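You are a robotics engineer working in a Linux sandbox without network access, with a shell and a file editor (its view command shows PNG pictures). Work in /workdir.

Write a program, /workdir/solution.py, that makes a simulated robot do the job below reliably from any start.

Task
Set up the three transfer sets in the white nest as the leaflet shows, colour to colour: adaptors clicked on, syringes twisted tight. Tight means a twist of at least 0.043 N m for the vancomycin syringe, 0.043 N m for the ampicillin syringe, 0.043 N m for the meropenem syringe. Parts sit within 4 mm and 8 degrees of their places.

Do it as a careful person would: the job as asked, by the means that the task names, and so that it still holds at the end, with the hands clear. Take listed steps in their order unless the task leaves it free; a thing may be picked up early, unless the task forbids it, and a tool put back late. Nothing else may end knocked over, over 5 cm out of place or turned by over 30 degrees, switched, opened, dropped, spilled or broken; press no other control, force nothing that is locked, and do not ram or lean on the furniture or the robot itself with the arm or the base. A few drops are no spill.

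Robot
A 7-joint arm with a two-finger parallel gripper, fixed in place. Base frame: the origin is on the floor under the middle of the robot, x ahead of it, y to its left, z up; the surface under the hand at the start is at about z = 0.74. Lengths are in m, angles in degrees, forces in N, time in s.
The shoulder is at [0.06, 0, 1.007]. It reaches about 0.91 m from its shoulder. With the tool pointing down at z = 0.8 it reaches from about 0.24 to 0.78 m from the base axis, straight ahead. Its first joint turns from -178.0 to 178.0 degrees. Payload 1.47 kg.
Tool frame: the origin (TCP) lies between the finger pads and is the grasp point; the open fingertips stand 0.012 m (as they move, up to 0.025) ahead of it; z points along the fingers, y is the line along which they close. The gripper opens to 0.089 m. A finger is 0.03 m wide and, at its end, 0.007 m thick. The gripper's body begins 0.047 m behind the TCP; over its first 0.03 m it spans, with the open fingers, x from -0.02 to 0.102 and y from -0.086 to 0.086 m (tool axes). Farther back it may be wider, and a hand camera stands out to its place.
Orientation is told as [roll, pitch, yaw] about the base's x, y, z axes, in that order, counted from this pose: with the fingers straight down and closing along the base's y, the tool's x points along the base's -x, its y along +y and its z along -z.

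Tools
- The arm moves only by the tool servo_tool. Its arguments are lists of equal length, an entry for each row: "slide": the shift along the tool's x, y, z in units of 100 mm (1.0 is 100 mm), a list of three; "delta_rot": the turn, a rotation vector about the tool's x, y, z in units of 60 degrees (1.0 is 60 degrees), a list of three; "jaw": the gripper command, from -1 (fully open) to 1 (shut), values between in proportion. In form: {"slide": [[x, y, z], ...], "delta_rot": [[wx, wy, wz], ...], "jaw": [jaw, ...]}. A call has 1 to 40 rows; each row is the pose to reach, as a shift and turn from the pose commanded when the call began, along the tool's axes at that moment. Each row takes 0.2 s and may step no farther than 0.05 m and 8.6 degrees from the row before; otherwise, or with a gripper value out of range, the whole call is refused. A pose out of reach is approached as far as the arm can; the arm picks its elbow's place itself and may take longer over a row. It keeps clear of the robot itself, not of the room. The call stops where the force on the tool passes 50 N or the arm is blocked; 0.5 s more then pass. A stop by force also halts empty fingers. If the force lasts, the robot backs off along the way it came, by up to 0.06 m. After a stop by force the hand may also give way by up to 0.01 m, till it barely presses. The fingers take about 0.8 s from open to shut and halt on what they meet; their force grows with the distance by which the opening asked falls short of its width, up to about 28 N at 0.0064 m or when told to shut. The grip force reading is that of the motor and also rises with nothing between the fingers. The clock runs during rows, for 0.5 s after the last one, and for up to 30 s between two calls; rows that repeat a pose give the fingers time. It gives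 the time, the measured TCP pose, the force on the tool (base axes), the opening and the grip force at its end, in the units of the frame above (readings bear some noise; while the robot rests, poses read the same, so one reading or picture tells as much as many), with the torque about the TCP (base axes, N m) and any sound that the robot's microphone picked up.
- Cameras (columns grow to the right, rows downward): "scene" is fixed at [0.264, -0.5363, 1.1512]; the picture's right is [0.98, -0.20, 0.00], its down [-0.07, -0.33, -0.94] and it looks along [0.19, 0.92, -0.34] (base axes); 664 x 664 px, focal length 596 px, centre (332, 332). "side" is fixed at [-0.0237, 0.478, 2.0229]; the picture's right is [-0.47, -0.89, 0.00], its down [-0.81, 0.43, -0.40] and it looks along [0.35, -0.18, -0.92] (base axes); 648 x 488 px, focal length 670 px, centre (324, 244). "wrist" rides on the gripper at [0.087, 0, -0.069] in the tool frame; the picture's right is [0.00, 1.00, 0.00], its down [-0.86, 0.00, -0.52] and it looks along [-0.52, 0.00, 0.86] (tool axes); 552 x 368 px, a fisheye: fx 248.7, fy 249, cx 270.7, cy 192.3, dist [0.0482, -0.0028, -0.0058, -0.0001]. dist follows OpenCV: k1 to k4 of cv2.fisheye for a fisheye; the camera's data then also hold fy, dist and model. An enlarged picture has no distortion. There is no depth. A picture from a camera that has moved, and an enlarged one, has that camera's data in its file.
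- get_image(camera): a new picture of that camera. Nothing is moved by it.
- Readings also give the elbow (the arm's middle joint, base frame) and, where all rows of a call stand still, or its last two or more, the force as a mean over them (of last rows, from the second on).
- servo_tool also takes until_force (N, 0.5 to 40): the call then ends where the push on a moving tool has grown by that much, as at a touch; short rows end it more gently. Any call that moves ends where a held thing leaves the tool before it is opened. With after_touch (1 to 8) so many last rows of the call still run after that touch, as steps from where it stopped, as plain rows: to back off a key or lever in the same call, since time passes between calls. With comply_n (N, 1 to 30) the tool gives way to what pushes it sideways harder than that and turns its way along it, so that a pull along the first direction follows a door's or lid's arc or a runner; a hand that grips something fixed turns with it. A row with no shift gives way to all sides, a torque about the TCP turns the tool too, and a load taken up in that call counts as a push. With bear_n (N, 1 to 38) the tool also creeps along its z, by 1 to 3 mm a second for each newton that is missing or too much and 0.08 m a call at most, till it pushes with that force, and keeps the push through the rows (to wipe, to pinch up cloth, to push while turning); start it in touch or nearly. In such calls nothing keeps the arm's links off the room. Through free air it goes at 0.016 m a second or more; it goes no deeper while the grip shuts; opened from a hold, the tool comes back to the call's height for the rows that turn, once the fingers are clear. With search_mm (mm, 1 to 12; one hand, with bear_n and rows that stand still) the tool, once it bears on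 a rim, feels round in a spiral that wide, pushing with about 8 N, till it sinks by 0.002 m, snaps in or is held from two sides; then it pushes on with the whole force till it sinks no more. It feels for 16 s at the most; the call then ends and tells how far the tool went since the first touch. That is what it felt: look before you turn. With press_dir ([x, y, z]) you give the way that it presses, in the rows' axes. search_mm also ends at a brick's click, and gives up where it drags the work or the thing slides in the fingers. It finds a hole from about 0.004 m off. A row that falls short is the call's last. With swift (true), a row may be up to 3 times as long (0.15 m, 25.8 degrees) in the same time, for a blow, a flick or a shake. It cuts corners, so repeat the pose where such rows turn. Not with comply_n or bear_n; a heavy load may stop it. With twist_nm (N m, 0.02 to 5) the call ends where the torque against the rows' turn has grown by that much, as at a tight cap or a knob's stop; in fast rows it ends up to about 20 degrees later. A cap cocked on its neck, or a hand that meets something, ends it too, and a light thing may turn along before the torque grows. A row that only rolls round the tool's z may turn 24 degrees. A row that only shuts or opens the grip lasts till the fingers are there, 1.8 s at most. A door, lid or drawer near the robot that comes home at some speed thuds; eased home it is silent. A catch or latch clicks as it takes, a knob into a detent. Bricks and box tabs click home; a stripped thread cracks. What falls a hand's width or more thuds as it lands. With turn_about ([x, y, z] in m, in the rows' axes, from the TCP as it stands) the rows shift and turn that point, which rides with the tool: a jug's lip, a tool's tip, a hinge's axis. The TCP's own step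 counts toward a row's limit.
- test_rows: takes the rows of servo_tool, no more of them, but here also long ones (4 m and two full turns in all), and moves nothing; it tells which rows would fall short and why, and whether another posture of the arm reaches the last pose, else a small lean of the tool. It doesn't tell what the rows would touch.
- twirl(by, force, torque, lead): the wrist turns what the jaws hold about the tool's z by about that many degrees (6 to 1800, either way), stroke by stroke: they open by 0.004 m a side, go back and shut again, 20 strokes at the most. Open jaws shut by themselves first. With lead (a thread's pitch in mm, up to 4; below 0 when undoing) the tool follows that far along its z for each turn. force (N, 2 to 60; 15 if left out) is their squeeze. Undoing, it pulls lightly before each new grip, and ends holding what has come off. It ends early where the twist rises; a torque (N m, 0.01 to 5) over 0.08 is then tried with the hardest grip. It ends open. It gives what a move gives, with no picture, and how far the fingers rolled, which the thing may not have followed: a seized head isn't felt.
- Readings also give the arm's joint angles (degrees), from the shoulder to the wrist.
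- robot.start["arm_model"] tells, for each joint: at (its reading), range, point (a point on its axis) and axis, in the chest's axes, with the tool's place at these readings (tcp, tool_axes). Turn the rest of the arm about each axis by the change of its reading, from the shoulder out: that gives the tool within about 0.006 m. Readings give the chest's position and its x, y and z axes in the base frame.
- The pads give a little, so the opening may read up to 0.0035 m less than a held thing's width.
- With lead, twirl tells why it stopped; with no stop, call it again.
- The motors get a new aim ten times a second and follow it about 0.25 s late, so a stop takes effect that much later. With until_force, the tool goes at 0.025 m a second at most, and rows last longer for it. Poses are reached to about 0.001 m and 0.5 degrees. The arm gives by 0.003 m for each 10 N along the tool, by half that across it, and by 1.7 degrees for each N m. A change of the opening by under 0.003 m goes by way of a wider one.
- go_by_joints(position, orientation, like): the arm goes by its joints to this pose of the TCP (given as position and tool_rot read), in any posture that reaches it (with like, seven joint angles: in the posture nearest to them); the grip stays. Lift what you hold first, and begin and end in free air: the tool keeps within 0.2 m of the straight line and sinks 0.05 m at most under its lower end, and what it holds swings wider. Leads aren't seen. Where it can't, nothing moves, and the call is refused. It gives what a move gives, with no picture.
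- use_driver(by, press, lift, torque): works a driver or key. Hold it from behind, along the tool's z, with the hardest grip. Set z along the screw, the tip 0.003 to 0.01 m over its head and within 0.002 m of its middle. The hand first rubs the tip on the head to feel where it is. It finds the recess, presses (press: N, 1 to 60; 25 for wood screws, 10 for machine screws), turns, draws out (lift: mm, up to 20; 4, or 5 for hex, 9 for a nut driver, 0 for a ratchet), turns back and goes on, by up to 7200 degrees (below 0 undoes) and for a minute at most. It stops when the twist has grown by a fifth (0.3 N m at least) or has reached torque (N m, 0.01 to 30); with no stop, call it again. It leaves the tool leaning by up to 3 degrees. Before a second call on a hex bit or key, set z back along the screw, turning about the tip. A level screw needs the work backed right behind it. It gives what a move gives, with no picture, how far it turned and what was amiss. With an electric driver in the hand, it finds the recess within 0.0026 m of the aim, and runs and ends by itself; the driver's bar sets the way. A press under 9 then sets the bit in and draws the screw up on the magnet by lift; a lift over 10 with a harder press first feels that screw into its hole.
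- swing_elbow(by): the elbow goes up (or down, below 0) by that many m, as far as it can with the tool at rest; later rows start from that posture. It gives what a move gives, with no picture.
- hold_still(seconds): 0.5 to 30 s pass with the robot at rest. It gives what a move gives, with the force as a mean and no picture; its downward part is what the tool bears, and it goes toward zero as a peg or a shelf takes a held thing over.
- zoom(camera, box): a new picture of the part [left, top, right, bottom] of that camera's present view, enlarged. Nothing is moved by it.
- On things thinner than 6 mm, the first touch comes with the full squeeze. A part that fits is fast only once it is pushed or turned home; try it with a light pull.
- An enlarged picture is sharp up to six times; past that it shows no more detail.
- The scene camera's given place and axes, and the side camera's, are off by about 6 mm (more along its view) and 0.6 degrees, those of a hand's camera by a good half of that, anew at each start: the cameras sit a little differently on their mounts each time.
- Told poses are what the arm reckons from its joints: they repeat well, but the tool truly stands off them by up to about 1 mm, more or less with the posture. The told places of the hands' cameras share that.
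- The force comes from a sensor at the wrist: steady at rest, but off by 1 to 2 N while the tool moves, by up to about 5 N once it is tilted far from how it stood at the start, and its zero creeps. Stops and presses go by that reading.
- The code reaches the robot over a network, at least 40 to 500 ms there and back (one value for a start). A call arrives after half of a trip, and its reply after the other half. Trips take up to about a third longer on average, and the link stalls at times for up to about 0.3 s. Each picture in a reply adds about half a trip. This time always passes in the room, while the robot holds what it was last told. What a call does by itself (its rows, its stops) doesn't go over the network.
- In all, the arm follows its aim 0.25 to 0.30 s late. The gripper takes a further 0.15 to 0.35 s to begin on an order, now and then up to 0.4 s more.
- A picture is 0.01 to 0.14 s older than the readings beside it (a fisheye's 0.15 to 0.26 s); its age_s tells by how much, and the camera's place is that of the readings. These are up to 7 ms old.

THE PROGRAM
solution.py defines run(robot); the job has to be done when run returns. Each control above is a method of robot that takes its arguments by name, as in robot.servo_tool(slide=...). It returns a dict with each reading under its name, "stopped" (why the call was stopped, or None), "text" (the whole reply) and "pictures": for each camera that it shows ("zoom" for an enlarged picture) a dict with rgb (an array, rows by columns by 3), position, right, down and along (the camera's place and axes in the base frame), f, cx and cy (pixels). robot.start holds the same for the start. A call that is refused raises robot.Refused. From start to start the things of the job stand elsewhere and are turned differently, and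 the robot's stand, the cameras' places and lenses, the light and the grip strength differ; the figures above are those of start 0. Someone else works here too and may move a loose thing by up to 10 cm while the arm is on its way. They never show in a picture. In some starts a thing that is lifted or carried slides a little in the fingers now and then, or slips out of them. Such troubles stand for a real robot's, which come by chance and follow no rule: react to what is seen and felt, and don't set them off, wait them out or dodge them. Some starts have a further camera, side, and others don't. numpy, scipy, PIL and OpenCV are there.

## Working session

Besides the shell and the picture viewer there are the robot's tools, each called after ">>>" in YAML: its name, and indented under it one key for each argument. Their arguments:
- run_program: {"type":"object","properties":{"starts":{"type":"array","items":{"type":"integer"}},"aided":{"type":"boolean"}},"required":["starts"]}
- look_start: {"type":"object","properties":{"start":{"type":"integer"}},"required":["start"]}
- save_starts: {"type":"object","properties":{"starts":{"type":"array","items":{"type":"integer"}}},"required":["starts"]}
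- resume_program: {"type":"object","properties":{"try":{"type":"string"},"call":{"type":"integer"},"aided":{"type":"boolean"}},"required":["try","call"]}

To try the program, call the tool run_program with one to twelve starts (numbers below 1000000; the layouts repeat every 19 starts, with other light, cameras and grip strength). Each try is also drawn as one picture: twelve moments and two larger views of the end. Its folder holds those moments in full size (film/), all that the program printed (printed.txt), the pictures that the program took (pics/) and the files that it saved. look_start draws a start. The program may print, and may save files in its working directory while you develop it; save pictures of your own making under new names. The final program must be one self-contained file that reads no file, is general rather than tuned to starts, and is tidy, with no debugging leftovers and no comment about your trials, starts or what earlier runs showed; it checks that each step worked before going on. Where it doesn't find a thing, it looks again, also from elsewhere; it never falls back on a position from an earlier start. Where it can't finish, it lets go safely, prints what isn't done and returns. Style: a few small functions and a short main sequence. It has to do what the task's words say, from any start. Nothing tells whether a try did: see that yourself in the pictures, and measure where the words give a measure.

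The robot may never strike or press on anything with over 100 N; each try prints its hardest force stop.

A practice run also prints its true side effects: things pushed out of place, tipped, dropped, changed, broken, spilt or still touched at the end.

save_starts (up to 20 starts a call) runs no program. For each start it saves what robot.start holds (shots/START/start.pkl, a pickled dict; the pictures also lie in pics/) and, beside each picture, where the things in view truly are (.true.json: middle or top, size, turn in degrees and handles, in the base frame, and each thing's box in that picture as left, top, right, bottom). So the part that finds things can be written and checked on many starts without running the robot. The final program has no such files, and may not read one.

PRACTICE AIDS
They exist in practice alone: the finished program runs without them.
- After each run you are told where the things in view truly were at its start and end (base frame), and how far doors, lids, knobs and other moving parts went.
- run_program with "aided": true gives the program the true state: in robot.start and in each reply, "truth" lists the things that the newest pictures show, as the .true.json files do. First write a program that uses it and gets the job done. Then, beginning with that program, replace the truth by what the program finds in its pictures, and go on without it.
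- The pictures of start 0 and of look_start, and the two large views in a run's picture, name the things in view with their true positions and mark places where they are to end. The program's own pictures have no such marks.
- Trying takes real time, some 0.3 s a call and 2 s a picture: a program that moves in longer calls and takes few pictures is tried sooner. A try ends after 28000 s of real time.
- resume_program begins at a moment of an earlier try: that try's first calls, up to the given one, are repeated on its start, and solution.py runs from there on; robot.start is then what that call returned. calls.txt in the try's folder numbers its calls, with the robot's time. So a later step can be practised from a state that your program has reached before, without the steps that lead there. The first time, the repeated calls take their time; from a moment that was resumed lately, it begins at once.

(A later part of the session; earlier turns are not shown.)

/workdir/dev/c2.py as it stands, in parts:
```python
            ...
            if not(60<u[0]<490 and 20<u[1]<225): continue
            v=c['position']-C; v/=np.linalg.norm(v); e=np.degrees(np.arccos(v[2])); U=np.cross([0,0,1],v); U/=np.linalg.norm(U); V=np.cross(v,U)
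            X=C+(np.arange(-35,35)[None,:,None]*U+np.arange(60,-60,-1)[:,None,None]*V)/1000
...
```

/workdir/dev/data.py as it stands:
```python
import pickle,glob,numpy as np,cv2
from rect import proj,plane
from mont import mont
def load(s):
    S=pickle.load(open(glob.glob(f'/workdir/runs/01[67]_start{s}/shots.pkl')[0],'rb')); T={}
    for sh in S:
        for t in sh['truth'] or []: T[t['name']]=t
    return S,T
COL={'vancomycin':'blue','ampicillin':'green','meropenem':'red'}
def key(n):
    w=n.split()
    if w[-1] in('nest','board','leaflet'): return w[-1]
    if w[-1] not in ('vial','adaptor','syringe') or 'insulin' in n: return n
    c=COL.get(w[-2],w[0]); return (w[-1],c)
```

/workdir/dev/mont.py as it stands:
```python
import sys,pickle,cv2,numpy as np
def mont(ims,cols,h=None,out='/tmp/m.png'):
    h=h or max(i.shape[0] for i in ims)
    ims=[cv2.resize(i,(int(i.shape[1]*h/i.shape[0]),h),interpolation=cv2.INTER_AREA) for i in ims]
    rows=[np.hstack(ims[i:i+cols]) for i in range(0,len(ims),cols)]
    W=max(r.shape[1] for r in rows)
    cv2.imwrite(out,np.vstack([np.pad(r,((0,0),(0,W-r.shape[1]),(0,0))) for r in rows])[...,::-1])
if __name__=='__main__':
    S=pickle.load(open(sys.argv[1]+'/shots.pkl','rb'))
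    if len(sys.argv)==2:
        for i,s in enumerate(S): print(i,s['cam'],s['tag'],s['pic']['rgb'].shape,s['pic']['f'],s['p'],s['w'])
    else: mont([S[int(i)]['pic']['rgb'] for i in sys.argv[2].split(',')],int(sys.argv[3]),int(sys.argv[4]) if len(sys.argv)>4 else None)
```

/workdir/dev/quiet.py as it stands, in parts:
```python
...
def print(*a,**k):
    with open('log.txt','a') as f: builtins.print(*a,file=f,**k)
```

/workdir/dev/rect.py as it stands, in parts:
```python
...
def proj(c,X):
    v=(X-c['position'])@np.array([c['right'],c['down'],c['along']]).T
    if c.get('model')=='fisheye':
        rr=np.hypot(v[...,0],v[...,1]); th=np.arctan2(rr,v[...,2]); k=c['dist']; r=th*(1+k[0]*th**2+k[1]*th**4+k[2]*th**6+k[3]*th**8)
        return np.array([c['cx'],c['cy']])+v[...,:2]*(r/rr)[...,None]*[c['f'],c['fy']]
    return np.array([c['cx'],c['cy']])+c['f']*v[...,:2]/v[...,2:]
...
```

View /tmp/a.png

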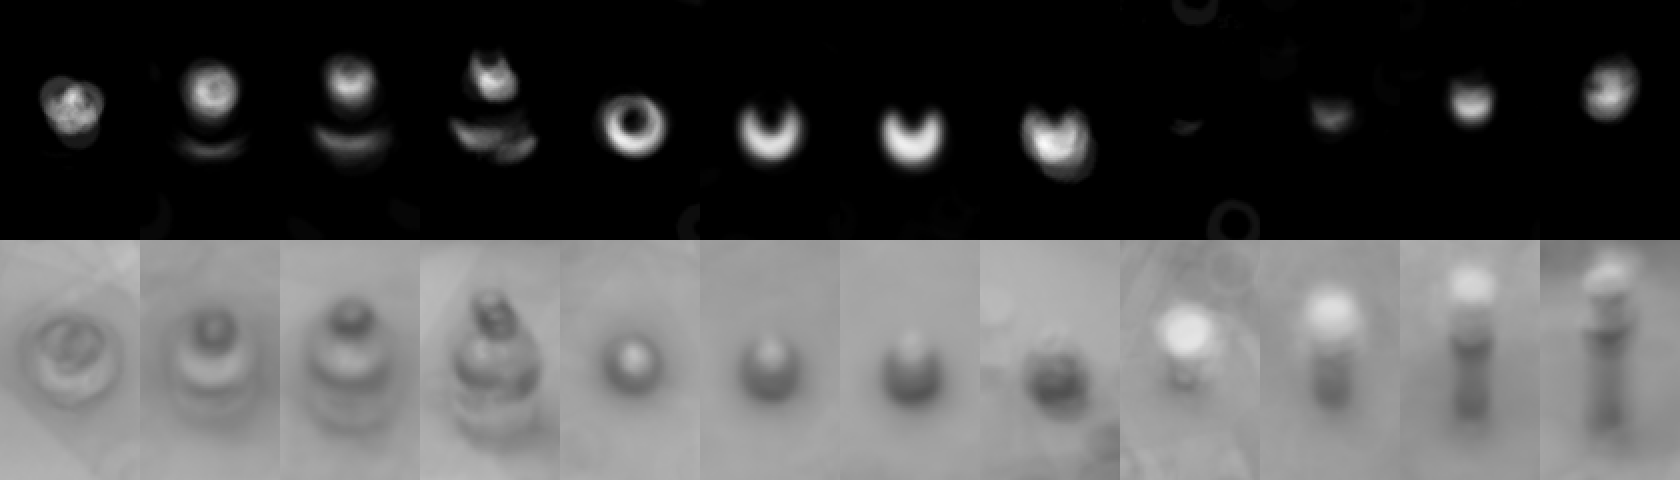

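View /tmp/m.png

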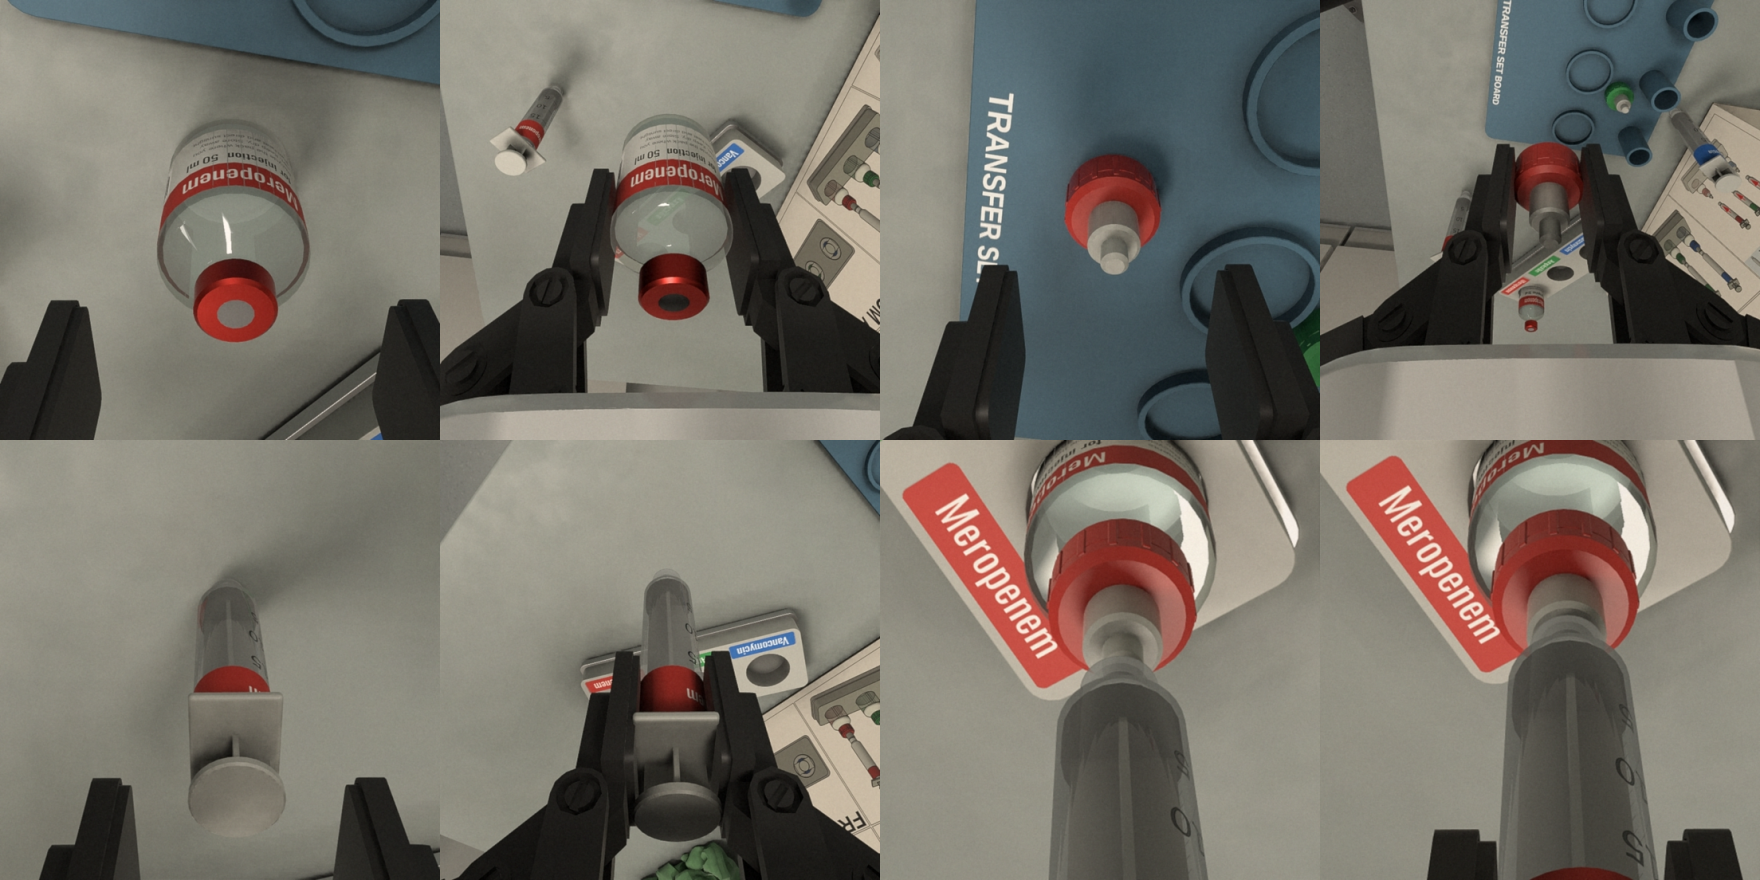

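```bash
mkdir -p /workdir/src; cd /workdir/src; cat > a_head.py <<'E'
"""Sets up three transfer sets (vial, adaptor, syringe) in the nest, colour to colour.

Lengths are in metres and angles in degrees, except in the shape tables, which are in millimetres.
A part's pose is a 4 x 4 matrix with its origin at the part's foot and its z along the part's axis.
"""
import itertools

import cv2
import numpy as np
from scipy.spatial.transform import Rotation

MM = 0.001
UP = np.array([0.0, 0.0, 1.0])
TABLE = 0.740
SHOULDER = np.array([0.06, 0.0, 0.0])
COLOURS = ("blue", "green", "red")
KINDS = ("vial", "adaptor", "syringe")
RANDOM = np.random.default_rng(0)

# Outlines of the round parts as (height, radius), from the foot up.
PROFILE = {
    "vial": [(0, 19), (2, 21), (51, 21), (60, 10), (63.9, 8), (64, 10), (73, 10)],
    "adaptor": [(0, 14.5), (14, 14.5), (17, 12), (17.1, 7.5), (29, 7.5), (29.1, 3.9), (37, 3.9)],
    "syringe": [(0, 6.8), (8, 6.8), (13, 10.5), (100, 10.5), (100.1, 4), (111.9, 4), (112, 10.5), (114, 10.5)],
}


class Trouble(Exception):
    """A step did not work out."""


# ---------------------------------------------------------------- geometry

def unit(v):
    return v / (np.linalg.norm(v, axis=-1, keepdims=True) + 1e-12)


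def pose(position=(0, 0, 0), **turns):
    """A pose from a position and turns about its own axes, such as pose(p, z=90, y=10)."""
    matrix = np.eye(4)
    matrix[:3, 3] = position
    for axis, angle in turns.items():
        matrix[:3, :3] = matrix[:3, :3] @ Rotation.from_euler(axis, angle, degrees=True).as_matrix()
    return matrix


def apply(matrix, points):
    return points @ np.swapaxes(matrix[..., :3, :3], -1, -2) + matrix[..., None, :3, 3]


def shifted(matrix, shift):
    return pose(shift) @ matrix


def heading(angle):
    angle = np.radians(angle)
    return np.stack([np.cos(angle), np.sin(angle), 0 * angle], -1)


def bearing(v):
    return np.degrees(np.arctan2(v[..., 1], v[..., 0]))


def lean(matrix):
    return np.degrees(np.arccos(np.clip(matrix[2, 2], -1, 1)))


def grid(*axes):
    return np.stack(np.meshgrid(*axes, indexing="ij"), -1).reshape(-1, len(axes)).astype(float)


def ring(radius, height, angles):
    return radius * heading(np.array(angles, float)) + height * UP


def ramp(value, low, high):
    return np.clip((value - low) / (high - low), 0, 1)


def lowest(kind, foot, axis):
    """The height of a part's lowest point."""
    height, radius = np.array(PROFILE[kind]).T * MM
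    rise = axis[..., 2:]
    return foot[..., 2] + (height * rise - radius * np.sqrt(np.abs(1 - rise ** 2))).min(-1)


def hand_boxes(opening):
    """The hand as boxes (low corner, high corner) in the tool frame, in millimetres."""
    half = opening / MM / 2
    tip = np.interp(half, [10, 21, 33, 44.5], [25, 22.5, 18.5, 12])
    boxes = []
    for x, y0, y1, z0, z1 in [(15, half, half + 7, tip - 15, tip), (15, half, half + 13, tip - 38, tip - 15),
                              (17, half + 4, half + 24, tip - 50, tip - 32), (17, half + 10, half + 42, tip - 80, tip - 50)]:
        boxes += [((-x, y0, z0), (x, y1, z1)), ((-x, -y1, z0), (x, -y0, z1))]
    return boxes + [((-21, -53, -85), (21, 53, -47)), ((-58, -20, -130), (-30, 20, -85)), ((-38, -50, -150), (38, 50, -85)),
                    ((76, -15, -95), (108, 15, -61)), ((35, -6, -125), (80, 6, -90)), ((-50, -50, -300), (50, 50, -150))]


def box_points(low, high, step):
    points = grid(*[np.linspace(a, b, int(np.ceil((b - a) / step)) + 1) for a, b in zip(low, high)])
    return points[(np.isclose(points, low) | np.isclose(points, high)).any(1)] * MM

E
cat > b_find.py <<'E'

# ---------------------------------------------------------------- pictures

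BOARD, BRIGHT, DARK, CREAM, SEEN, OWN = 3, 4, 5, 6, 7, 8


class View:
    """One picture: its camera, maps of its colours, and where the hand hides the scene."""

    def __init__(self, picture, white, mount, tool=None, opening=None):
        self.camera = {key: value for key, value in picture.items() if key != "rgb"}
        self.axes = np.array([picture["right"], picture["down"], picture["along"]])
        self.eye, self.mount, self.tool = np.array(picture["position"]), mount, tool
        self.rgb = cv2.GaussianBlur((picture["rgb"] / white).astype(np.float32), (0, 0), 0.6)
        red, green, blue = np.log(self.rgb + 0.1).transpose(2, 0, 1)
        a, b, light = red - green, blue - green, np.log(self.rgb.mean(2) + 0.01)
        seen = self.unhidden(opening)
        maps = [ramp(b, 0.2, 0.36), ramp(np.minimum(-a, -b), 0.1, 0.26), ramp(a, 0.2, 0.5),
                ramp(np.hypot(a + 0.24, b - 0.16), 0.17, 0.09), ramp(light, 0.03, 0.25), ramp(light, -0.15, -0.45),
                ramp(a - b, 0.03, 0.07) * ramp(np.hypot(a, b), 0.2, 0.14) * ramp(light, -0.1, 0.1), seen]
        self.maps = np.dstack([(255 * m * seen).astype(np.uint8) for m in maps])

    def project(self, points):
        """Pixel columns and rows of points; the mount corrects the camera's given place."""
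        turn = Rotation.from_rotvec(self.mount[3:]).as_matrix() @ self.axes
        v = (points - self.eye).astype(np.float32) @ turn.T.astype(np.float32) + self.mount[:3].astype(np.float32)
        x, y, z, c = v[..., 0], v[..., 1], v[..., 2], self.camera
        if c.get("model") == "fisheye":
            across = np.sqrt(x * x + y * y) + 1e-9
            angle = np.minimum(np.arctan2(across, z), 1.5)
            square, k = angle * angle, c["dist"]
            scale = angle * (1 + square * (k[0] + square * (k[1] + square * (k[2] + square * k[3])))) / across
        else:
            scale = 1 / np.maximum(z, 0.005)
        return np.stack([c["cx"] - 0.5 + c["f"] * scale * x, c["cy"] - 0.5 + c.get("fy", c["f"]) * scale * y], -1)

    def unhidden(self, opening):
        seen = np.zeros(self.rgb.shape[:2], np.uint8)
        seen[2:-2, 2:-2] = 1
        if self.camera.get("model") == "fisheye":
            rows, columns = np.indices(seen.shape)
            seen[np.hypot(columns - self.camera["cx"], rows - self.camera["cy"]) > 265] = 0
        if self.tool is not None:
            margin = 1.5 if self.mount.any() else 4
            for low, high in hand_boxes(opening)[:9]:
                points = apply(self.tool, box_points(np.array(low) - margin, np.array(high) + margin, 15))
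                cv2.fillConvexPoly(seen, cv2.convexHull(self.project(points).astype(np.int32)), 0)
        return seen

    def pixels(self, points):
        """Indices of the pixels that show these points; points out of view land on the unseen border."""
        height, width = self.maps.shape[:2]
        at = self.project(points) + 0.5
        return np.clip(at[..., 1], 0, height - 1).astype(int), np.clip(at[..., 0], 0, width - 1).astype(int)


def table_colour(pictures):
    middles = [p["rgb"][len(p["rgb"]) // 8:, 120:-120][::4, ::4].reshape(-1, 3) for p in pictures]
    pixels = np.concatenate(middles)
    return np.median(pixels[pixels.mean(1) > 0.6 * np.median(pixels.mean(1))], 0)


# ---------------------------------------------------------------- finding things by their colours

ANY, SIDE, TOP = 0, 1, 2
FAN, ROUND, FLANKS = (-50, -25, 0, 25, 50), range(0, 360, 60), (-90, 90)
HOLES = np.array([(-75, 6, 31), (0, 6, 31), (75, 6, 31)])
SLEEVES = np.array([(-75, 72, 46), (0, 72, 46), (75, 72, 46)])


def leaflet_face(across, up):
    """Points of the leaflet's sloping front, by their place across it and their height."""
    points = grid(across, [0], up)
    return points + np.outer(points[:, 2], [0, 0.505, 0]) - [0, 96.5, 0]


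# What a thing looks like: (points, map, weight, from where they show). A negative weight expects
# the colour to be absent. On round parts, x points toward the camera.
MARKS = {
    "vial": [(ring(7.5, 73, ROUND), OWN, 0.35, TOP), (ring(10, 68, FAN), OWN, 0.3, SIDE), (ring(21, 40, FAN), OWN, 0.5, SIDE),
             (ring(17, 55, FAN), OWN, -0.3, ANY), (ring(15, 70, (-90, 90, -120, 120)), OWN, -0.3, ANY),
             (ring(21, 20, FAN), OWN, -0.2, SIDE), (ring(27, 40, FLANKS), OWN, -0.2, ANY)],
    "adaptor": [(ring(11.5, 16, (-90, -45, 0, 45, 90)), OWN, 0.5, TOP), (ring(14, 8, (-65, -30, 0, 30, 65)), OWN, 0.5, SIDE),
                (ring(3, 29, ROUND), OWN, -0.4, TOP), (ring(20, 8, FLANKS), OWN, -0.3, ANY), (ring(19, -3, FAN), OWN, -0.3, ANY),
                (ring(2, 30, ROUND), DARK, -0.1, ANY)],
    "syringe": [(ring(10.5, 78, FAN), OWN, 0.45, SIDE), (ring(10.5, 86, FAN), OWN, 0.35, SIDE), (ring(16, 82, FLANKS), OWN, -0.4, ANY),
                (ring(10.5, 60, FAN), OWN, -0.3, SIDE), (ring(5, 113, ROUND), OWN, -0.3, ANY), (ring(5, 113, ROUND), BRIGHT, 0.3, TOP),
                (ring(4, 18, ROUND), DARK, 0.25, SIDE), (ring(17, 18, FLANKS), DARK, -0.2, SIDE)],
    "nest": [(grid([x - 26, x - 13, x, x + 13, x + 26], [-33, -23], [31]), i, 0.4, ANY) for i, x in enumerate(HOLES[:, 0])]
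            + [(grid([x - 25, x, x + 25], [-43, -14], [31]), i, -0.3, ANY) for i, x in enumerate(HOLES[:, 0])]
            + [(grid([-105, -37, 37, 105], [-12, 10, 32], [31]), BRIGHT, 0.2, ANY)],
    "board": [(grid(range(-100, 101, 25), [-80, -40, 0, 40, 92], [6]), BOARD, 0.8, ANY), (grid([-100, 100], [-92], [6]), BOARD, 0.2, ANY),
              (grid([-115, 115], range(-90, 61, 30), [3]), BOARD, -0.5, ANY), (grid(range(-90, 91, 30), [-108, 108], [3]), BOARD, -0.5, ANY),
              (grid(range(-50, 51, 10), [-91], [6]), BOARD, -0.15, ANY)],
    "leaflet": [(leaflet_face([-202, 202], range(15, 260, 30)), CREAM, 0.5, ANY), (leaflet_face(range(-180, 181, 40), [6, 130]), CREAM, 0.5, ANY),
                (leaflet_face([-219, 219], range(60, 260, 30)), CREAM, -0.5, ANY),
                (grid(range(-180, 181, 40), [-105], [0]), CREAM, -0.5, ANY)],
}
ANCHOR = {"vial": 69, "adaptor": 9, "syringe": 82}


def agreement(kind, colour, guesses, views):
    """How well each guess (origin, then axis of a part or x direction of a flat thing) suits the views."""
    points = (np.concatenate([m[0] for m in MARKS[kind]]) * MM).astype(np.float32)
    channel, weight, facing = np.concatenate([[(c, w / len(p), f)] * len(p) for p, c, w, f in MARKS[kind]]).T
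    channel = np.where(channel == OWN, colour, channel).astype(int)
    origin, axis = guesses[:, :3], unit(guesses[:, 3:])
    total, possible = 0, 0
    for view in views:
        if kind in KINDS:
            ray = unit(view.eye - origin - ANCHOR[kind] * MM * axis)
            end_on = (ray * axis).sum(1)
            front = unit(ray - end_on[:, None] * axis)
            frame = np.stack([front, np.cross(axis, front), axis], 1)
            shows = np.stack([1 + 0 * end_on, ramp(np.abs(end_on), 0.96, 0.8), ramp(end_on, 0, 0.5)], 1)[:, facing.astype(int)]
        else:
            frame, shows = np.stack([axis, np.cross(UP, axis), UP + 0 * axis], 1), 1
        rows, columns = view.pixels(origin[:, None] + points @ frame)
        total += (view.maps[rows, columns, channel] * shows) @ weight
        possible += (view.maps[rows, columns, SEEN] * shows) @ np.maximum(weight, 0)
    return total / (possible + 25 * len(views))


def best_guess(score, guesses, spread, starts=5):
    """The best of the guesses after a random climb from each of the few most promising ones."""
    if not len(guesses):
        return -1, None
    values = np.concatenate([score(guesses[i:i + 1500]) for i in range(0, len(guesses), 1500)])
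    found = []
    for _ in range(starts):
        guess = guesses[values.argmax()]
        values[(np.abs(guesses - guess) / (spread + 1e-3)).max(1) < 3] = -9
        for step in range(8):
            tries = guess + RANDOM.normal(size=(60, 6)) * spread * 0.8 ** step
            guess = tries[np.argsort(score(tries))[-6:]].mean(0)
        found.append((score(guess[None])[0], guess))
    return max(found, key=lambda pair: pair[0])


def colour_shares(points, views):
    """For each point and map, the share of the views that show that colour at or beside the point."""
    total = np.zeros((len(points), SEEN + 1), np.float32)
    for view in views:
        rows, columns = view.pixels(points)
        total += cv2.dilate(view.maps, np.ones((5, 5), np.uint8))[rows, columns]
    return total / (total[:, SEEN:] + 25 * len(views))


def table_points(step):
    points = grid(np.arange(-0.9, 1.1, step), np.arange(-1, 1, step), [TABLE])
    distance = np.linalg.norm((points - SHOULDER)[:, :2], axis=1)
    return points[(distance > 0.22) & (distance < 1.02)]


def pairs(first, second):
    return np.hstack([np.repeat(first, len(second), 0), np.tile(second, (len(first), 1))])


def find_fixture(kind, views):
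    """The pose of the nest, the board or the leaflet, or None."""
    channel, spot, step = {"nest": (1, (0, -28, 31), 0.008), "board": (BOARD, (0, 0, 6), 0.025),
                           "leaflet": (CREAM, leaflet_face([0], [130])[0], 0.035)}[kind]
    points = table_points(step)
    shares = colour_shares(points + spot[2] * MM * UP, views)[:, channel]
    guesses = pairs(points[shares > 0.35], heading(np.arange(0, 360, 10.0)))
    guesses[:, :3] -= spot[1] * MM * np.cross(UP, guesses[:, 3:])
    if kind == "leaflet":
        guesses = guesses[(np.cross(UP, guesses[:, 3:]) * unit(guesses[:, :3] * [1, 1, 0])).sum(1) > 0]
    spread = np.array([step / 2, step / 2, 0, 0.07, 0.07, 0])
    value, guess = best_guess(lambda g: agreement(kind, 0, g, views), guesses, spread, 8)
    print(kind, round(float(value), 2))  # DEBUG
    return pose(guess[:3], z=bearing(guess[3:])) if value > 0.25 else None


def part_pose(foot, axis):
    matrix = pose(foot)
    matrix[:3, :3] = Rotation.align_vectors([axis], [UP])[0].as_matrix()
    return matrix


def find_part(kind, colour, spots, views):
    """The score and pose of the part that best explains one of these coloured spots."""
    def by_foot(guesses):
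        axis = unit(guesses[:, 3:])
        return np.hstack([guesses[:, :3] - ANCHOR[kind] * MM * axis, axis])

    def height(guesses):
        return lowest(kind, guesses[:, :3], guesses[:, 3:]) - TABLE

    def score(guesses):
        guesses = by_foot(guesses)
        afloat = np.maximum(np.abs(height(guesses) - 0.003) - 0.007, 0)
        return agreement(kind, colour, guesses, views) - 30 * afloat - 0.08 * ramp(guesses[:, 5], 1, 0.7)

    tipped = [np.sin(tilt) * heading(np.arange(0, 360, 20.0)) + np.cos(tilt) * UP for tilt in np.radians([30, 60, 90])]
    found = []
    for axes in (UP[None], np.concatenate(tipped)):
        guesses = pairs(spots, axes)
        guesses = guesses[np.abs(height(by_foot(guesses)) - 0.003) < 0.008]
        guesses = RANDOM.permutation(guesses)[:12000]
        found.append(best_guess(score, guesses, np.array([0.003] * 3 + [0.12 if len(axes) > 1 else 0.04] * 3), 3))
    value, guess = max(found, key=lambda pair: pair[0])
    return value, None if guess is None else part_pose(*by_foot(guess[None]).reshape(2, 3))


def find_parts(wanted, views, free):
    """Poses of the wanted (kind, colour) parts; `free` tells which points are not in known things."""
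    floor = table_points(0.006)
    floor = floor[colour_shares(floor, views)[:, SEEN] > 0.6]
    spots = [[], [], []]
    for height in np.arange(0.008, 0.1, 0.006):
        shares = colour_shares(floor + height * UP, views)
        for colour in range(3):
            spots[colour].append(floor[shares[:, colour] > 0.4] + height * UP)
    found = {}
    for colour in range(3):
        left = np.concatenate(spots[colour])
        left, kinds = left[free(left)], [kind for kind, c in wanted if c == colour]
        while kinds:
            value, where, kind = max((find_part(k, colour, left, views) + (k,) for k in kinds), key=lambda t: t[0])
            print(kind, colour, round(float(value), 2), len(left))  # DEBUG
            if value < 0.25:
                break
            found[kind, colour] = where
            kinds.remove(kind)
            left = left[part_distance(kind, where, left) > 0.008]
    return found


def part_distance(kind, where, points):
    """How far points are outside a part, taken as a cylinder."""
    radius = {"vial": 21, "adaptor": 14.5, "syringe": 18}[kind] * MM
    return cylinder_distance(apply(np.linalg.inv(where), points), radius, PROFILE[kind][-1][0] * MM)


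def cylinder_distance(local, radius, height):
    across = np.hypot(local[..., 0], local[..., 1]) - radius
    along = np.abs(local[..., 2] - height / 2) - height / 2
    return np.hypot(np.maximum(across, 0), np.maximum(along, 0)) + np.minimum(np.maximum(across, along), 0)


def fixture_distance(kind, where, points):
    """How far points are outside the nest, the board with its rings and sleeves, or the leaflet."""
    local = apply(np.linalg.inv(where), points)
    x, y, z = np.moveaxis(local / MM, -1, 0)
    if kind == "nest":
        return np.maximum.reduce([np.abs(x) - 115, np.abs(y) - 42, z - 31]) * MM
    if kind == "leaflet":
        return np.maximum.reduce([np.abs(x) - 210, 0.451 * z - 0.893 * (y + 96.5), y - 97, z - 265]) * MM
    column = np.abs(np.abs(x) - 37.5) - 37.5
    return np.minimum.reduce([np.maximum.reduce([np.abs(x) - 107.5, np.abs(y) - 100, z - 6]),
                              np.maximum(np.hypot(column, y - 72) - 14, z - 46),
                              np.maximum(np.abs(np.hypot(column, y) - 24) - 2, z - 12)]) * MM

E
cd ../dev; cat > lib.py <<'E'
import glob,re,time
src=''.join(open(f).read() for f in sorted(glob.glob('/workdir/src/[a-y]_*.py')))
exec(compile(src,'src','exec'))
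def toolpose(sh):
    M=np.eye(4); M[:3,:3]=sh['R']; M[:3,3]=sh['p']; return M
E
cat > t1.py <<'E'
import sys,builtins
from data import *
import lib
from lib import *
log=[]; lib.print=lambda *a:log.append(a)
for s in map(int,sys.argv[1:]):
    S,T=load(s); T={key(n):t for n,t in T.items()}; t0=time.time(); log.clear()
    sc=S[0]['pic']; v=[View(sc,table_colour([sc]),np.zeros(6))]
    out=f'{s}: scene '
    def err(k,P):
        if P is None: return k[0]+' None '
        d=(P[:2,3]-T[k]['centre'][:2])*1000; return f"{k[0]} {log[-1][1]} {np.hypot(*d):.0f}mm {(bearing(P[:3,0])-T[k]['yaw']+180)%360-180:.0f}d | "
    for k in ('board','nest'): out+=err(k,find_fixture(k,v))
    white=table_colour([sh['pic'] for sh in S[2:10]])
    V=[View(sh['pic'],white,np.zeros(6),toolpose(sh),sh['w']) for sh in S[2:10]]
    out+=' wrist '; F={}
    for k in ('board','nest','leaflet'): F[k]=find_fixture(k,V); out+=err(k,F[k])
    t1=time.time(); log.clear()
    free=lambda p:np.minimum.reduce([fixture_distance(k,F[k],p) for k in ('nest','leaflet') if F[k] is not None])>0.008
    P=find_parts([(k,c) for k in KINDS for c in range(3)],V,free); sc={(a[0],a[1]):a[2] for a in log}
    out+=f'\n    {t1-t0:.0f}s {time.time()-t1:.0f}s '
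    for k in KINDS:
        for c in range(3):
            t=T[k,COLOURS[c]]
            if (k,c) not in P: out+=f'{k[0]}{c} MISSING {sc.get((k,c))} '; continue
            M=P[k,c]; d=np.linalg.norm(M[:3,3]+M[:3,2]*PROFILE[k][-1][0]/2000-t['centre'])*1000; e=lean(M)-t['tilt']
            out+=f"{k[0]}{c} {sc[k,c]} {d:.0f}"+(f"/{lean(M):.0f}({t['tilt']})" if abs(e)>10 or t['tilt']>20 else '')+('!!' if d>12 else '')+', '
    print(out,flush=True)
E
export OMP_NUM_THREADS=1 OPENBLAS_NUM_THREADS=1; (python3 t1.py 0 1 2 3 4 5 6 7 8 9 > /tmp/o1 2>&1 & python3 t1.py 10 11 12 13 14 15 16 17 18 > /tmp/o2 2>&1; wait); cat /tmp/o1 /tmp/o2
```

```text
0: scene b 0.42 14mm -8d | n 0.86 15mm 0d |  wrist b 0.82 6mm 0d | n 0.67 5mm 0d | l 0.86 2mm 0d | 
    2s 6s v0 0.53 5, v1 0.62 9, v2 0.43 5, a0 0.66 6, a1 0.74 6, a2 0.75 6/3(14), s0 0.66 6, s1 0.74 4, s2 0.54 6, 
1: scene b 0.61 17mm 0d | n 0.92 13mm 0d |  wrist b 0.66 6mm -0d | n 0.58 5mm -0d | l 0.78 5mm -1d | 
    1s 4s v0 MISSING 0.25 v1 0.62 6, v2 0.62 8, a0 0.56 8, a1 0.65 7, a2 0.67 4, s0 0.53 45/32(0)!!, s1 0.66 10, s2 0.65 9, 
2: scene b 0.57 28mm -77d | n 0.9 8mm 0d |  wrist b 0.79 5mm -1d | n 0.74 4mm -0d | l 0.82 2mm -0d | 
    1s 5s v0 0.41 7, v1 0.54 5, v2 0.54 4, a0 0.52 8, a1 0.63 6, a2 0.75 5, s0 0.69 4, s1 0.45 495/64(0)!!, s2 0.5 184/67(0)!!, 
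3: scene b 0.59 19mm 1d | n 0.6 57mm 1d |  wrist b 0.76 3mm 0d | n 0.79 1mm -0d | l 0.78 7mm -0d | 
    1s 6s v0 0.35 4, v1 0.68 3, v2 0.59 6, a0 0.63 4, a1 0.66 3, a2 0.64 3, s0 0.74 4, s1 0.58 5, s2 0.69 6, 
4: scene b 0.5 397mm -6d | n 0.73 7mm 0d |  wrist b 0.76 449mm -0d | n 0.57 3mm 0d | l 0.84 6mm -0d | 
    1s 3s v0 MISSING None v1 0.5 4/15(0), v2 0.6 5, a0 0.65 5, a1 0.73 5, a2 0.8 4, s0 MISSING 0.22 s1 0.73 6, s2 0.54 5, 
5: scene b 0.72 18mm 1d | n 0.9 14mm 1d |  wrist b 0.81 5mm -1d | n 0.59 4mm 0d | l 0.8 8mm -0d | 
    1s 4s v0 0.25 6, v1 0.55 6, v2 0.55 8, a0 0.67 5, a1 0.75 4, a2 0.75 5, s0 0.64 6, s1 0.45 258!!, s2 0.7 4, 
6: scene b 0.37 80mm -28d | n 0.92 4mm 0d |  wrist b 0.68 5mm 1d | n 0.73 3mm 1d | l 0.83 4mm -1d | 
    1s 6s v0 0.44 4, v1 0.52 5, v2 0.51 3, a0 0.63 4, a1 0.69 3, a2 0.77 3, s0 0.66 4, s1 0.57 4, s2 0.65 5, 
7: scene b 0.55 23mm -13d | n 0.86 13mm -1d |  wrist b 0.8 4mm -0d | n 0.71 3mm -0d | l 0.83 6mm 0d | 
    1s 5s v0 0.45 7, v1 0.64 5, v2 0.61 2, a0 0.74 3, a1 0.75 2, a2 0.76 4, s0 0.71 3, s1 0.48 446!!, s2 0.47 106/26(0)!!, 
8: scene b 0.68 8mm 1d | n 0.85 7mm 1d |  wrist b 0.73 7mm -0d | n 0.62 6mm 0d | l 0.79 1mm -0d | 
    1s 4s v0 MISSING 0.15 v1 0.48 7, v2 0.58 6, a0 0.69 6, a1 0.71 6, a2 0.78 5, s0 0.7 6, s1 0.73 3, s2 0.64 6, 
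9: scene b 0.55 81mm -9d | n 0.4 45mm 0d |  wrist b 0.67 3mm -2d | n 0.52 2mm -0d | l 0.77 1mm -0d | 
    1s 3s v0 0.54 8/10(0), v1 0.56 4, v2 0.65 5, a0 0.73 1, a1 MISSING -1.0 a2 0.64 3/12(0), s0 0.75 2, s1 0.76 4, s2 0.44 115!!, 
10: scene b 0.5 8mm -0d | n 0.68 9mm 1d |  wrist b 0.78 2mm -1d | n 0.67 3mm -0d | l 0.82 5mm -1d | 
    2s 6s v0 0.48 9, v1 0.49 3, v2 0.49 6, a0 0.65 3, a1 0.72 5, a2 0.79 3, s0 0.66 4, s1 0.57 6, s2 0.77 3, 
11: scene b 0.49 33mm -25d | n 0.89 18mm -0d |  wrist b 0.78 1mm -1d | n 0.68 1mm -0d | l 0.86 1mm -1d | 
    1s 4s v0 0.28 5, v1 0.66 3, v2 0.55 7, a0 0.59 5, a1 0.71 4, a2 0.68 4/11(0), s0 0.69 5, s1 0.7 4, s2 0.74 3, 
12: scene b 0.78 20mm -1d | n 0.58 24mm 0d |  wrist b 0.74 6mm 0d | n 0.57 4mm 0d | l 0.8 6mm -1d | 
    2s 6s v0 0.39 1, v1 0.53 6, v2 0.55 7, a0 0.56 6, a1 0.67 7, a2 0.78 8, s0 0.62 6, s1 0.41 268/62(0)!!, s2 0.41 340!!, 
13: scene b 0.42 19mm -93d | n 0.86 5mm 0d |  wrist b 0.74 4mm -1d | n 0.62 4mm 1d | l 0.79 6mm -0d | 
    1s 4s v0 0.45 4, v1 0.56 3, v2 0.54 6, a0 0.67 5, a1 0.71 3, a2 0.71 6/10(0), s0 0.69 4, s1 0.43 470/69(0)!!, s2 0.63 9/61(54), 
14: scene b 0.61 30mm -1d | n 0.58 25mm -0d |  wrist b 0.8 3mm 0d | n 0.54 5mm 0d | l 0.83 4mm -1d | 
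    1s 4s v0 0.52 16!!, v1 0.55 3, v2 MISSING 0.18 a0 0.62 6, a1 0.76 5, a2 0.78 3, s0 0.47 343/22(0)!!, s1 0.51 260/96(0)!!, s2 0.73 4, 
15: scene b 0.71 7mm -0d | n 0.83 10mm -1d |  wrist b 0.83 7mm 2d | n 0.57 7mm 0d | l 0.85 12mm 0d | 
    1s 5s v0 0.52 6, v1 0.52 7, v2 0.51 5, a0 0.58 7, a1 0.68 8, a2 0.76 7, s0 0.69 8, s1 0.68 57/105(85)!!, s2 0.73 5, 
16: scene b 0.45 472mm -97d | n 0.67 19mm 0d |  wrist b 0.77 454mm 0d | n 0.68 2mm 0d | l 0.83 3mm 0d | 
    1s 5s v0 0.43 9, v1 0.5 1, v2 0.55 2, a0 0.75 1, a1 0.84 2, a2 0.83 1, s0 0.72 1, s1 0.66 3, s2 0.6 267/90(0)!!, 
17: scene b 0.47 30mm 7d | n 0.82 24mm 0d |  wrist b 0.78 3mm 2d | n 0.74 3mm 1d | l 0.82 6mm -0d | 
    2s 6s v0 0.44 3, v1 0.67 6, v2 0.74 6/90(90), a0 0.7 3, a1 0.74 3, a2 0.84 4, s0 0.61 4, s1 0.44 143!!, s2 0.68 6, 
18: scene b 0.75 17mm -1d | n 0.52 21mm 1d |  wrist b 0.82 4mm -0d | n 0.69 4mm 0d | l 0.82 2mm -1d | 
    2s 6s v0 0.44 7, v1 0.56 6, v2 0.64 5, a0 0.63 5, a1 0.64 4, a2 0.58 7/11(0), s0 0.6 4, s1 0.7 5/90(90), s2 0.64 3, 
```

```bash
cd /workdir/dev; python3 - <<'E'
from data import *
for s in (4,16): print([(n,t['centre']) for n,t in load(s)[1].items() if 'board' in n])
ims=[]
for s in (3,5,11,10,12,18):
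    S,T=load(s); T={key(n):t for n,t in T.items()}; t=T['vial','blue']; C=np.array(t['centre'])+[0,0,.02]
    wb=np.median(np.concatenate([sh['pic']['rgb'][40:240:4,120:430:4].reshape(-1,3) for sh in S[2:10]]),0)
    L=[]
    for sh in S[2:10]:
        u=proj(sh['pic'],C).astype(int)
        if 25<u[0]<525 and 25<u[1]<340: L.append((np.hypot(*(u-[276,150])),sh['pic']['rgb'][u[1]-25:u[1]+25,u[0]-25:u[0]+25]))
    for _,im in sorted(L,key=lambda x:x[0])[:3]:
        l=np.log(im/wb+.1); a=l[...,0]-l[...,1]; b=l[...,2]-l[...,1]
        ims.append(np.vstack([im,np.dstack([np.clip(b*500,0,255).astype(np.uint8)]*3)]))
mont(ims,9,300)
E
```

```text
[('transfer set board', [0.421, 0.315, 0.763]), ('cold dose board', [0.766, 0.61, 1.369])]
[('transfer set board', [0.35, 0.385, 0.763]), ('cold dose board', [0.695, 0.681, 1.369])]
```

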